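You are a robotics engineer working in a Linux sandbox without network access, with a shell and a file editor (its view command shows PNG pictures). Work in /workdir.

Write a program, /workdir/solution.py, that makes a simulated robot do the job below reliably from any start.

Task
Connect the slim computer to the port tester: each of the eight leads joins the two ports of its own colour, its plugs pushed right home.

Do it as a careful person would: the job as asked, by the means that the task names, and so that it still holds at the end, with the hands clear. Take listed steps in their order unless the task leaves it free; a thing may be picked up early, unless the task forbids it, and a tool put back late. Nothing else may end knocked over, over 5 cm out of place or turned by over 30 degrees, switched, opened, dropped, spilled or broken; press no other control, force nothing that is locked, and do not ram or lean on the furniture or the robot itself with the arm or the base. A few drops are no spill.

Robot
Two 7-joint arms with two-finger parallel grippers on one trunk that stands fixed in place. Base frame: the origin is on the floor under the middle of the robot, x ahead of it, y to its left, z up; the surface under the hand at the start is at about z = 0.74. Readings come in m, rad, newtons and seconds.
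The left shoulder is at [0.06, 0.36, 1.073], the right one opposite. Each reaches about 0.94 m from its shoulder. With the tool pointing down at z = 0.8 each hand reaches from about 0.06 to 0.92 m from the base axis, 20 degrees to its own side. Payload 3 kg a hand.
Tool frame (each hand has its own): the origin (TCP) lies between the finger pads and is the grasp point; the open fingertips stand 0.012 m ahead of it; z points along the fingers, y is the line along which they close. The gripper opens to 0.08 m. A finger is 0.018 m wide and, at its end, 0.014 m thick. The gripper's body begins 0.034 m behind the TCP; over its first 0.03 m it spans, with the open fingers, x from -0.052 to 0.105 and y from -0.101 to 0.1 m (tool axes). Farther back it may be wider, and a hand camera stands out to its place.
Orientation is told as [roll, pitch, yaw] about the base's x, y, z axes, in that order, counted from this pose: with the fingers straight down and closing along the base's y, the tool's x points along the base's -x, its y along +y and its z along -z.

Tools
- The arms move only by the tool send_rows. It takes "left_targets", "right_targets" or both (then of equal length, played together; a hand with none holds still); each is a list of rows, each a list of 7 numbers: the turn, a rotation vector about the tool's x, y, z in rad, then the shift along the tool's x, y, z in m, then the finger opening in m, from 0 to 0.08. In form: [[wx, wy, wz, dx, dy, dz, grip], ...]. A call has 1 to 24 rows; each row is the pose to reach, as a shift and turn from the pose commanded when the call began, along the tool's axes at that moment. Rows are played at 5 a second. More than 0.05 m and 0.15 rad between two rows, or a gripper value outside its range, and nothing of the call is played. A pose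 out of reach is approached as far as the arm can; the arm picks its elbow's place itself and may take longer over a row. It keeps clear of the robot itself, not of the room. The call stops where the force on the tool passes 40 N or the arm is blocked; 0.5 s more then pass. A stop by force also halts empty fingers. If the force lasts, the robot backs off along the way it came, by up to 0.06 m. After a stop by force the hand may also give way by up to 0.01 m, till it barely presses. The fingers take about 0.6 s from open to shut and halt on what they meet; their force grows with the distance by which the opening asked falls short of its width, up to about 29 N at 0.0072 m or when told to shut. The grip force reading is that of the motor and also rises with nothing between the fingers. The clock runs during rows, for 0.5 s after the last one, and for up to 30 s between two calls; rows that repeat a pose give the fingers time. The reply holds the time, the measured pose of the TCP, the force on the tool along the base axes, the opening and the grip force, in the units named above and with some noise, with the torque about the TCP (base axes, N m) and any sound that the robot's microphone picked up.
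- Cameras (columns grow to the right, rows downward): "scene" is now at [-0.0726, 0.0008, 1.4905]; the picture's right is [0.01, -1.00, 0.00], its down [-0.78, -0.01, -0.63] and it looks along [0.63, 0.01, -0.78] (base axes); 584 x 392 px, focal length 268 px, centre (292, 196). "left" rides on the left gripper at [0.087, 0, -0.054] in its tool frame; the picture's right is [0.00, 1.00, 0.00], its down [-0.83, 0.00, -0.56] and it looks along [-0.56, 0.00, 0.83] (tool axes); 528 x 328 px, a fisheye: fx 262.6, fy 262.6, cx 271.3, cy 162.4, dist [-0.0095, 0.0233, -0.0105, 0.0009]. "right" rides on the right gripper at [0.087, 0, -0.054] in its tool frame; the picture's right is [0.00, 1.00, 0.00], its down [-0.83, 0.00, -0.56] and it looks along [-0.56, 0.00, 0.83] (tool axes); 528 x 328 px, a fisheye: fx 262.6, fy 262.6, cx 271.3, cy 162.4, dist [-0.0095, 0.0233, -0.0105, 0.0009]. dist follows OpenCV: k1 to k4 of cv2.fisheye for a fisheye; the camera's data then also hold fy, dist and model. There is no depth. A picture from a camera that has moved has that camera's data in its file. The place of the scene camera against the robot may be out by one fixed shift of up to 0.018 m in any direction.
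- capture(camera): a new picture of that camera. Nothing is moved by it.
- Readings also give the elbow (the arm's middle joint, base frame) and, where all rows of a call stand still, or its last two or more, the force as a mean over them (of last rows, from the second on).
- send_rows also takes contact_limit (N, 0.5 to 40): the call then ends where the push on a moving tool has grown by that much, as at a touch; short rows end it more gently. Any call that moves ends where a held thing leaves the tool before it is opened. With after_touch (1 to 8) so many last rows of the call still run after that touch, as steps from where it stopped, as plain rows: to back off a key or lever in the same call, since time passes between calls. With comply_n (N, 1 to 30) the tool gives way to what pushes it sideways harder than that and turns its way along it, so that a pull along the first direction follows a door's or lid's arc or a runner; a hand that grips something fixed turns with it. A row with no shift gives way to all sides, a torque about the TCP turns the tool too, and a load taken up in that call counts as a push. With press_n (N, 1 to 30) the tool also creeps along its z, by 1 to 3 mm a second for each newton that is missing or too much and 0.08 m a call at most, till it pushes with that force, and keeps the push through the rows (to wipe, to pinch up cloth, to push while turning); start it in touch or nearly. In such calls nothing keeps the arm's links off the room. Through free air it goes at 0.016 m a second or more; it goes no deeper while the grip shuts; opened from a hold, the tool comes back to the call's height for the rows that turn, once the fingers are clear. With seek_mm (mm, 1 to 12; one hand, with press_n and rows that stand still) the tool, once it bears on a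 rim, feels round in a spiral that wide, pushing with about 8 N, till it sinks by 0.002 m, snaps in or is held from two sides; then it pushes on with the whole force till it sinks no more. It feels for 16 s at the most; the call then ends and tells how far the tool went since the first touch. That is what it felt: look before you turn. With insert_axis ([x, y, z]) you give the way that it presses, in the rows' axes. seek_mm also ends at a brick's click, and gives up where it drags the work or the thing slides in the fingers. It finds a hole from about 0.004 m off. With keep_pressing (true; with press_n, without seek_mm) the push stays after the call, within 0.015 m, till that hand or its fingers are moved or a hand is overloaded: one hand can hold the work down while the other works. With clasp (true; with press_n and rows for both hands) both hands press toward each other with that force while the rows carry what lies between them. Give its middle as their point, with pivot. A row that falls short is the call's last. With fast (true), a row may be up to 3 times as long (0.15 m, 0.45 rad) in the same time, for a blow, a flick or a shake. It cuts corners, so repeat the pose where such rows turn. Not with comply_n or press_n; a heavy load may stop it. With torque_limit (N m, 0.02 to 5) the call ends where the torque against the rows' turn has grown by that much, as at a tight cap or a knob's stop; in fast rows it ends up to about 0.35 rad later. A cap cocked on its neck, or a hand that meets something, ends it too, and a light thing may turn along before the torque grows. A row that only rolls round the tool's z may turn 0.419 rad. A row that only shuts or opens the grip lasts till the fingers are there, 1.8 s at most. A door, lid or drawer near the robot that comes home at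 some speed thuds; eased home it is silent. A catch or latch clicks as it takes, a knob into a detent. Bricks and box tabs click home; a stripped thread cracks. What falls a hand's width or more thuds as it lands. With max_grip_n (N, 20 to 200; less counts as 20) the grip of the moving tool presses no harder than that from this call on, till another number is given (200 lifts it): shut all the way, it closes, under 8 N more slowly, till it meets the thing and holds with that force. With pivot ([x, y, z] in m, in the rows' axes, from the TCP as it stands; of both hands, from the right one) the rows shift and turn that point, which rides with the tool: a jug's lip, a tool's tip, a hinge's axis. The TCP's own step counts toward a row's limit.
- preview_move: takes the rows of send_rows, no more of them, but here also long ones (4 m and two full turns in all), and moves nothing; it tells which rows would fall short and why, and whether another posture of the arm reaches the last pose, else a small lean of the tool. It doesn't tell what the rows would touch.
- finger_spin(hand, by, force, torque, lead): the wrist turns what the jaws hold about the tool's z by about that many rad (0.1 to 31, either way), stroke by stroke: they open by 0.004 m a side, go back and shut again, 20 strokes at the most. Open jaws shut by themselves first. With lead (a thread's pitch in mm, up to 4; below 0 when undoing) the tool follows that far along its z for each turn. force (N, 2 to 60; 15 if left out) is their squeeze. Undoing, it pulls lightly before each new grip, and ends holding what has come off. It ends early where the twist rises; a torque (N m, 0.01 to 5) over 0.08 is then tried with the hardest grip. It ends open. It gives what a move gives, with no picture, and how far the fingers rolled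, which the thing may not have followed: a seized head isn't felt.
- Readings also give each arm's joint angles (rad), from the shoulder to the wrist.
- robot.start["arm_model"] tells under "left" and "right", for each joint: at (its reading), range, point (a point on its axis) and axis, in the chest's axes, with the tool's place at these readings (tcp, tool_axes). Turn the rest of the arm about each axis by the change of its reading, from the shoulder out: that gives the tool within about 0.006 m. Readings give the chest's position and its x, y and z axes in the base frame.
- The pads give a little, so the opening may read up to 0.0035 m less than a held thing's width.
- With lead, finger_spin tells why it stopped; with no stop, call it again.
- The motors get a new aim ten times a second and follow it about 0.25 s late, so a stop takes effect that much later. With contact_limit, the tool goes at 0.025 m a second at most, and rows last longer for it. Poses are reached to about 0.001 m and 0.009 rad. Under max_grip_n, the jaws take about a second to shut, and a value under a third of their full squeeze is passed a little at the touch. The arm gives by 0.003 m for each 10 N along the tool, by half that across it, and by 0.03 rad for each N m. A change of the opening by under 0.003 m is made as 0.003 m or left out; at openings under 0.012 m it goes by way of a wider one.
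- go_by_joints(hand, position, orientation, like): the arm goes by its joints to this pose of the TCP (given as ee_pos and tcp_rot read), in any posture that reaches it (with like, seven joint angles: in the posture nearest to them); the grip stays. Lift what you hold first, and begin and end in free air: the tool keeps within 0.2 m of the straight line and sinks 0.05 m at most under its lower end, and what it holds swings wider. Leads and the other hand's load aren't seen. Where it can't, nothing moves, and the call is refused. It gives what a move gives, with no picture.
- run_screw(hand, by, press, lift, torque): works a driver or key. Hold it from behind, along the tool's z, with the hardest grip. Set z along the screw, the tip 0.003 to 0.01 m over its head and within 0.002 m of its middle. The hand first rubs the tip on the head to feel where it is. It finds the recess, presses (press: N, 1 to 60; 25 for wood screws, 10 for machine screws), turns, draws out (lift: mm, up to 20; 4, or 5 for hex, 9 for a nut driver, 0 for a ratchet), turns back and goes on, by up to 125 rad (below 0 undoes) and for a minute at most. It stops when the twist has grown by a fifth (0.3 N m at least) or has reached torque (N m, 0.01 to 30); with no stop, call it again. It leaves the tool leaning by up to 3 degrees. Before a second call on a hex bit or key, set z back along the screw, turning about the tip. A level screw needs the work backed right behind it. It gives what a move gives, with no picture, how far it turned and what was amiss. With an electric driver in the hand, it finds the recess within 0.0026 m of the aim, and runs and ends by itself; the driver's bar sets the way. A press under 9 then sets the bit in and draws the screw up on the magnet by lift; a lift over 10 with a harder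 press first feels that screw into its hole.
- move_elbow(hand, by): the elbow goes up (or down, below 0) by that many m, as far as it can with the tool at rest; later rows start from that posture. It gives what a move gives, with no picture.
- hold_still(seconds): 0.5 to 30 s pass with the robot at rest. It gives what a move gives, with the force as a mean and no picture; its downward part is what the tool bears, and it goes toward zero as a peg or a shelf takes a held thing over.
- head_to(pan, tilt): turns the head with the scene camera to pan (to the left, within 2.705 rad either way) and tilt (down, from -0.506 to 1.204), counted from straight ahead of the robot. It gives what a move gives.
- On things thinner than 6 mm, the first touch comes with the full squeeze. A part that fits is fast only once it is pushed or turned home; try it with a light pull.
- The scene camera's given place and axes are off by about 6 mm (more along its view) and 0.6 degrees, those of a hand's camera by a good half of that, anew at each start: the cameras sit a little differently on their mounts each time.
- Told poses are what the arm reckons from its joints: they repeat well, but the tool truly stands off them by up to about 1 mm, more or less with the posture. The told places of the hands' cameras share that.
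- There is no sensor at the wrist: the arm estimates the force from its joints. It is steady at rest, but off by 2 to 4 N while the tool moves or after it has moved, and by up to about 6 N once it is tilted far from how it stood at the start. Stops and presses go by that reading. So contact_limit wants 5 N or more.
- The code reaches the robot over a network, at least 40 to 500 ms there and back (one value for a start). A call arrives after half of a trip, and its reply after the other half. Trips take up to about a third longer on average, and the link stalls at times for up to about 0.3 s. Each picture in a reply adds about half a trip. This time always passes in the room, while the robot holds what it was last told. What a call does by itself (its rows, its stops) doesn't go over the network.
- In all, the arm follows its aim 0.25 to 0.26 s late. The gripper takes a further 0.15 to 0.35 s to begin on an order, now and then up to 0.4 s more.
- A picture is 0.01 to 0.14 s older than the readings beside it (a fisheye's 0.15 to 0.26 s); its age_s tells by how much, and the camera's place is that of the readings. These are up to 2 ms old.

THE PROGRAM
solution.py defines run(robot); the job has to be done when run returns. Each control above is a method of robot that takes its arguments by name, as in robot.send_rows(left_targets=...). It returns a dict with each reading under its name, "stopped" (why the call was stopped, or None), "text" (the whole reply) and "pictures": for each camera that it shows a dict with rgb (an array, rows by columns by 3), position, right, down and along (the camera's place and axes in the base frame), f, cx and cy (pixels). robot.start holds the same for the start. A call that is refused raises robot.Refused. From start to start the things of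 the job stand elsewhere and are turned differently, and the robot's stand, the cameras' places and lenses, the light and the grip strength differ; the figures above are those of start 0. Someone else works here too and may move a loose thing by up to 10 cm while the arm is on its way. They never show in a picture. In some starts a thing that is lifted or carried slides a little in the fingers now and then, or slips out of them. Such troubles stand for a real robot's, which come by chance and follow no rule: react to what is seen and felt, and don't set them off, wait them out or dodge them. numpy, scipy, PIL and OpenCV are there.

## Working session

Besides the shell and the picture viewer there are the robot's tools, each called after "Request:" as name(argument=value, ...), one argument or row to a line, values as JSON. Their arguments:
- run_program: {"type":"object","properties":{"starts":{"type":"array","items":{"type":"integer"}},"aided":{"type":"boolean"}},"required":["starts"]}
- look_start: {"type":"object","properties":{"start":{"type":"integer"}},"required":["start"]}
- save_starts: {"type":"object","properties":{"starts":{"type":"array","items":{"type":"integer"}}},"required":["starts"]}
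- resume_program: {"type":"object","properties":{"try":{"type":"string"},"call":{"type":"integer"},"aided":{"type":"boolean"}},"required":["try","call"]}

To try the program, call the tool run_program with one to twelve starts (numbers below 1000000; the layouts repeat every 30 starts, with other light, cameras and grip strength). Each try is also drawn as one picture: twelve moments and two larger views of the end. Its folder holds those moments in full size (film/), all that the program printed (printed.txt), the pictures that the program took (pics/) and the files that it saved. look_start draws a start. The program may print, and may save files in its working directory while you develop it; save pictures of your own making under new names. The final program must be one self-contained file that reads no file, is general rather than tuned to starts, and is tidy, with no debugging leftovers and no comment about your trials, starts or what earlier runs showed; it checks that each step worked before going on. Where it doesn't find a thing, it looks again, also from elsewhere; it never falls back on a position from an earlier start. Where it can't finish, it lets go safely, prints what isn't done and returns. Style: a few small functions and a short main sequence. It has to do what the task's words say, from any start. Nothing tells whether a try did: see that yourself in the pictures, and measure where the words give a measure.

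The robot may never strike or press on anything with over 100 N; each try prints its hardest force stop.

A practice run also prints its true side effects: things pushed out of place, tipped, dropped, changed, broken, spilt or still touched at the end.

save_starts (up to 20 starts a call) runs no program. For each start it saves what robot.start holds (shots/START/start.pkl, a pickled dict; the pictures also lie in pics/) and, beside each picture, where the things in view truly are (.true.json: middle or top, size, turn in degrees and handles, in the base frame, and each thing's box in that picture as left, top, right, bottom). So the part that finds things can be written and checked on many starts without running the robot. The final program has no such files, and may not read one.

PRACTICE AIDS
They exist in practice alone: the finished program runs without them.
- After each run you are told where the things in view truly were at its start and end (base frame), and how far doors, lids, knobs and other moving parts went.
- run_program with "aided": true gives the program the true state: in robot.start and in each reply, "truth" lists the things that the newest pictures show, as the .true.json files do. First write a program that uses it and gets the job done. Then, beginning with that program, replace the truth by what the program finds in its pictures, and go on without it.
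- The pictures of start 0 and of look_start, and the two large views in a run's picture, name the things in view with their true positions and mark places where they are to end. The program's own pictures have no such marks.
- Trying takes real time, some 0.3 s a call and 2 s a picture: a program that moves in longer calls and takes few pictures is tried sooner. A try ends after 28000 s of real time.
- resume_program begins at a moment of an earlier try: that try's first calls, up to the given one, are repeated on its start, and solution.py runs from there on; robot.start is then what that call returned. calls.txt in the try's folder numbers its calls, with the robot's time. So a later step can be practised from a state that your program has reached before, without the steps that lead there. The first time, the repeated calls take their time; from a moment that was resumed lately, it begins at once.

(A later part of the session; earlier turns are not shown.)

View /workdir/tmp/s63a.png

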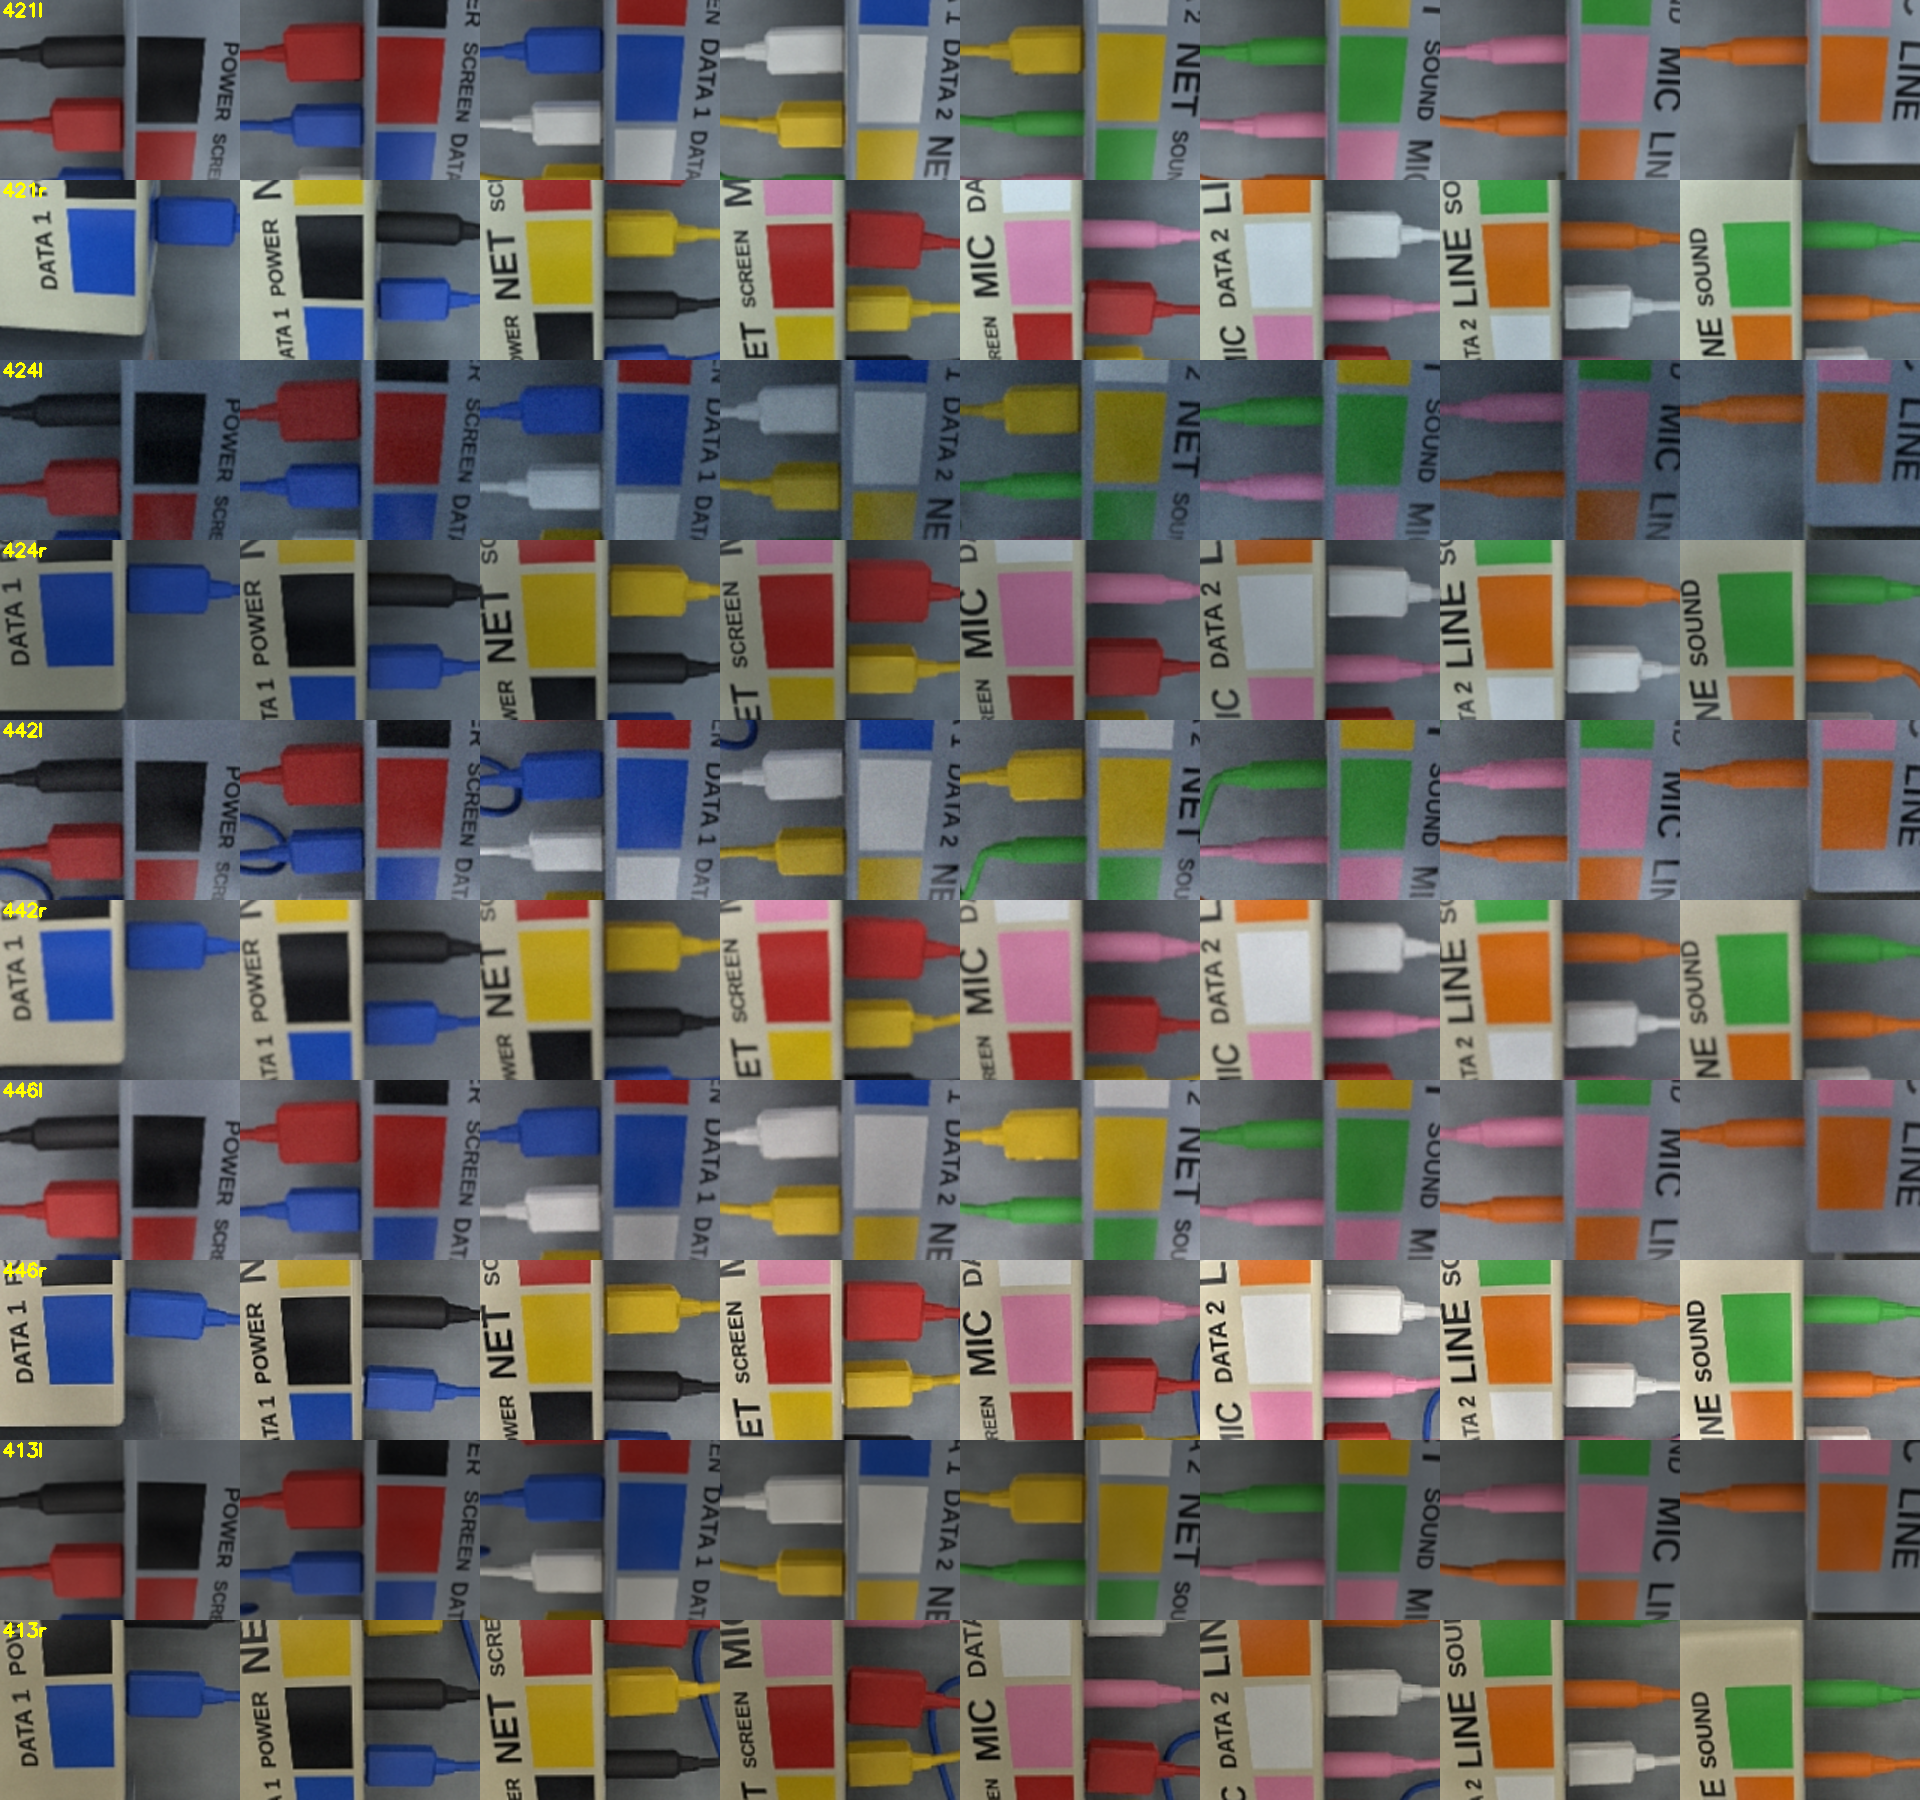

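View /workdir/tmp/s63b.png

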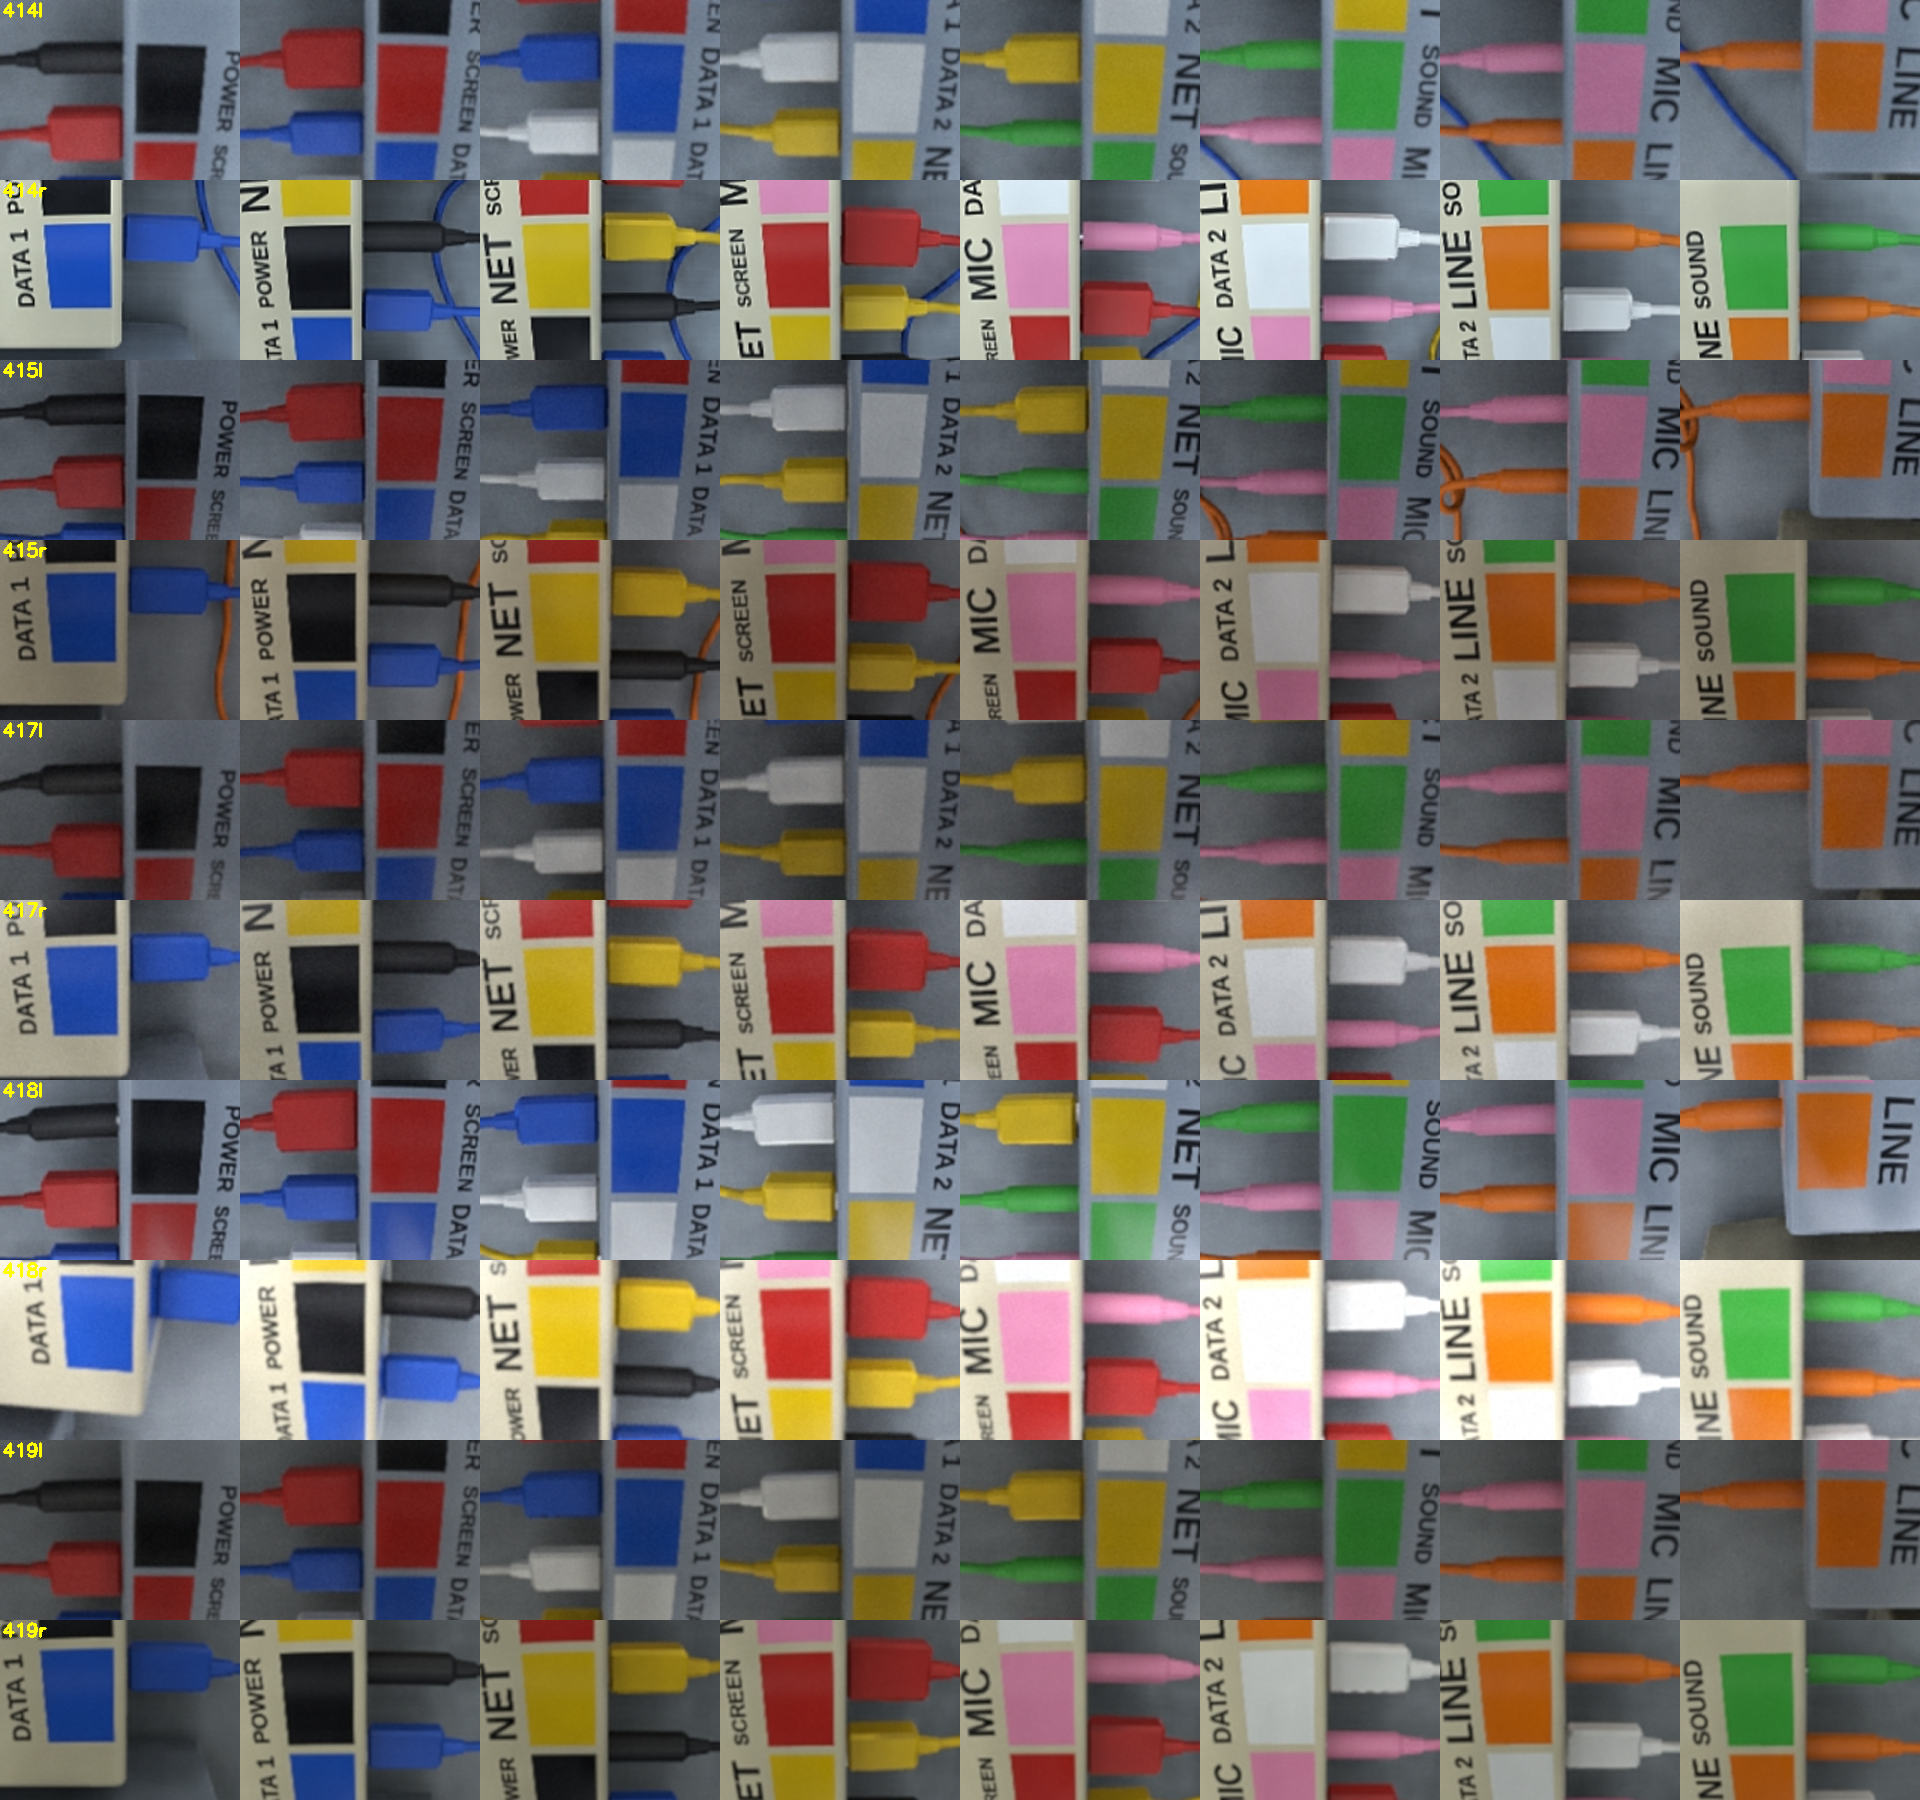

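View /workdir/runs/063_start419/film.png

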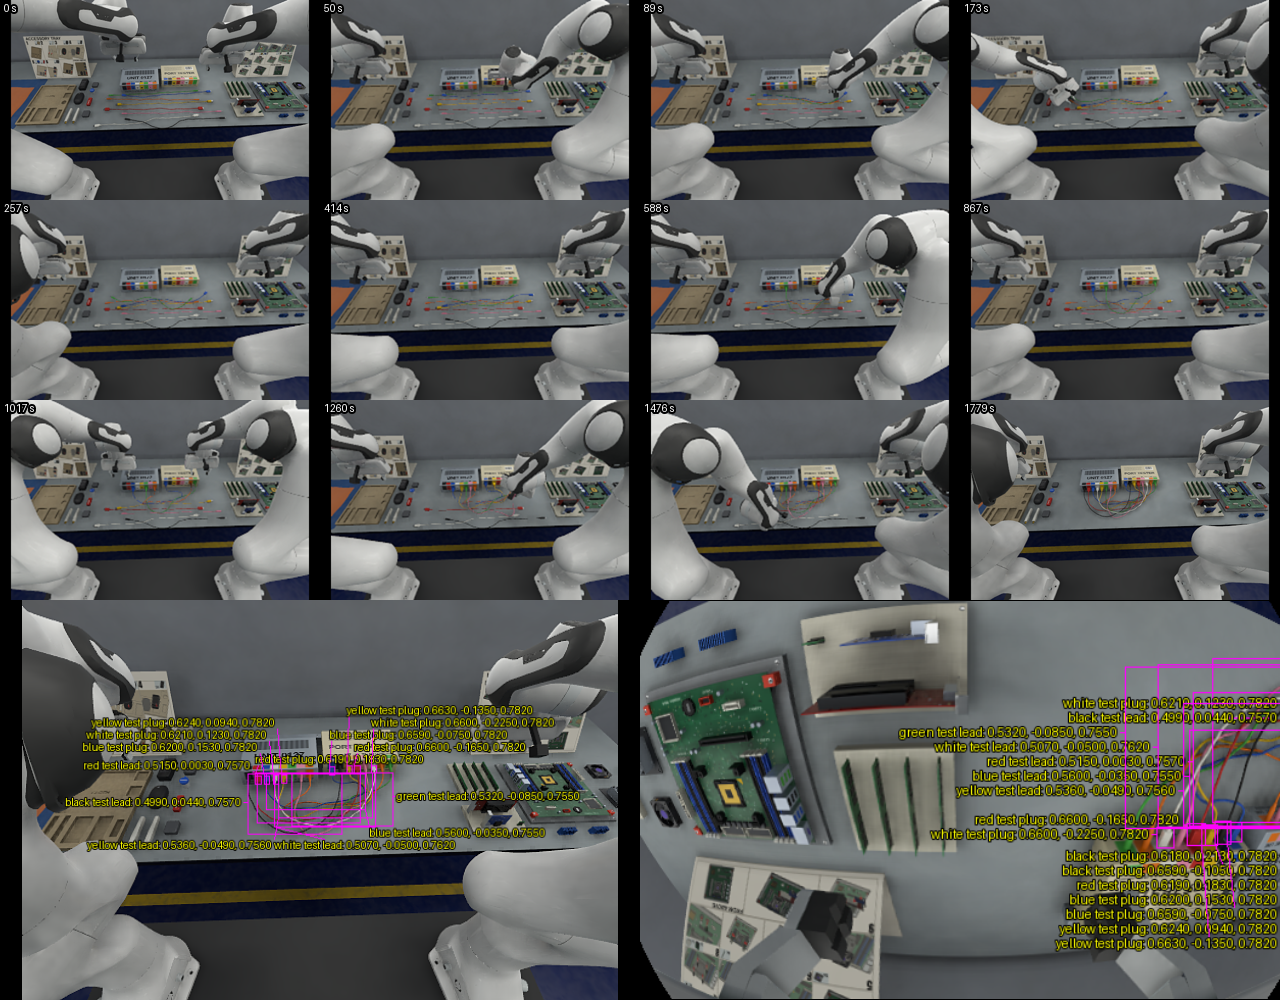

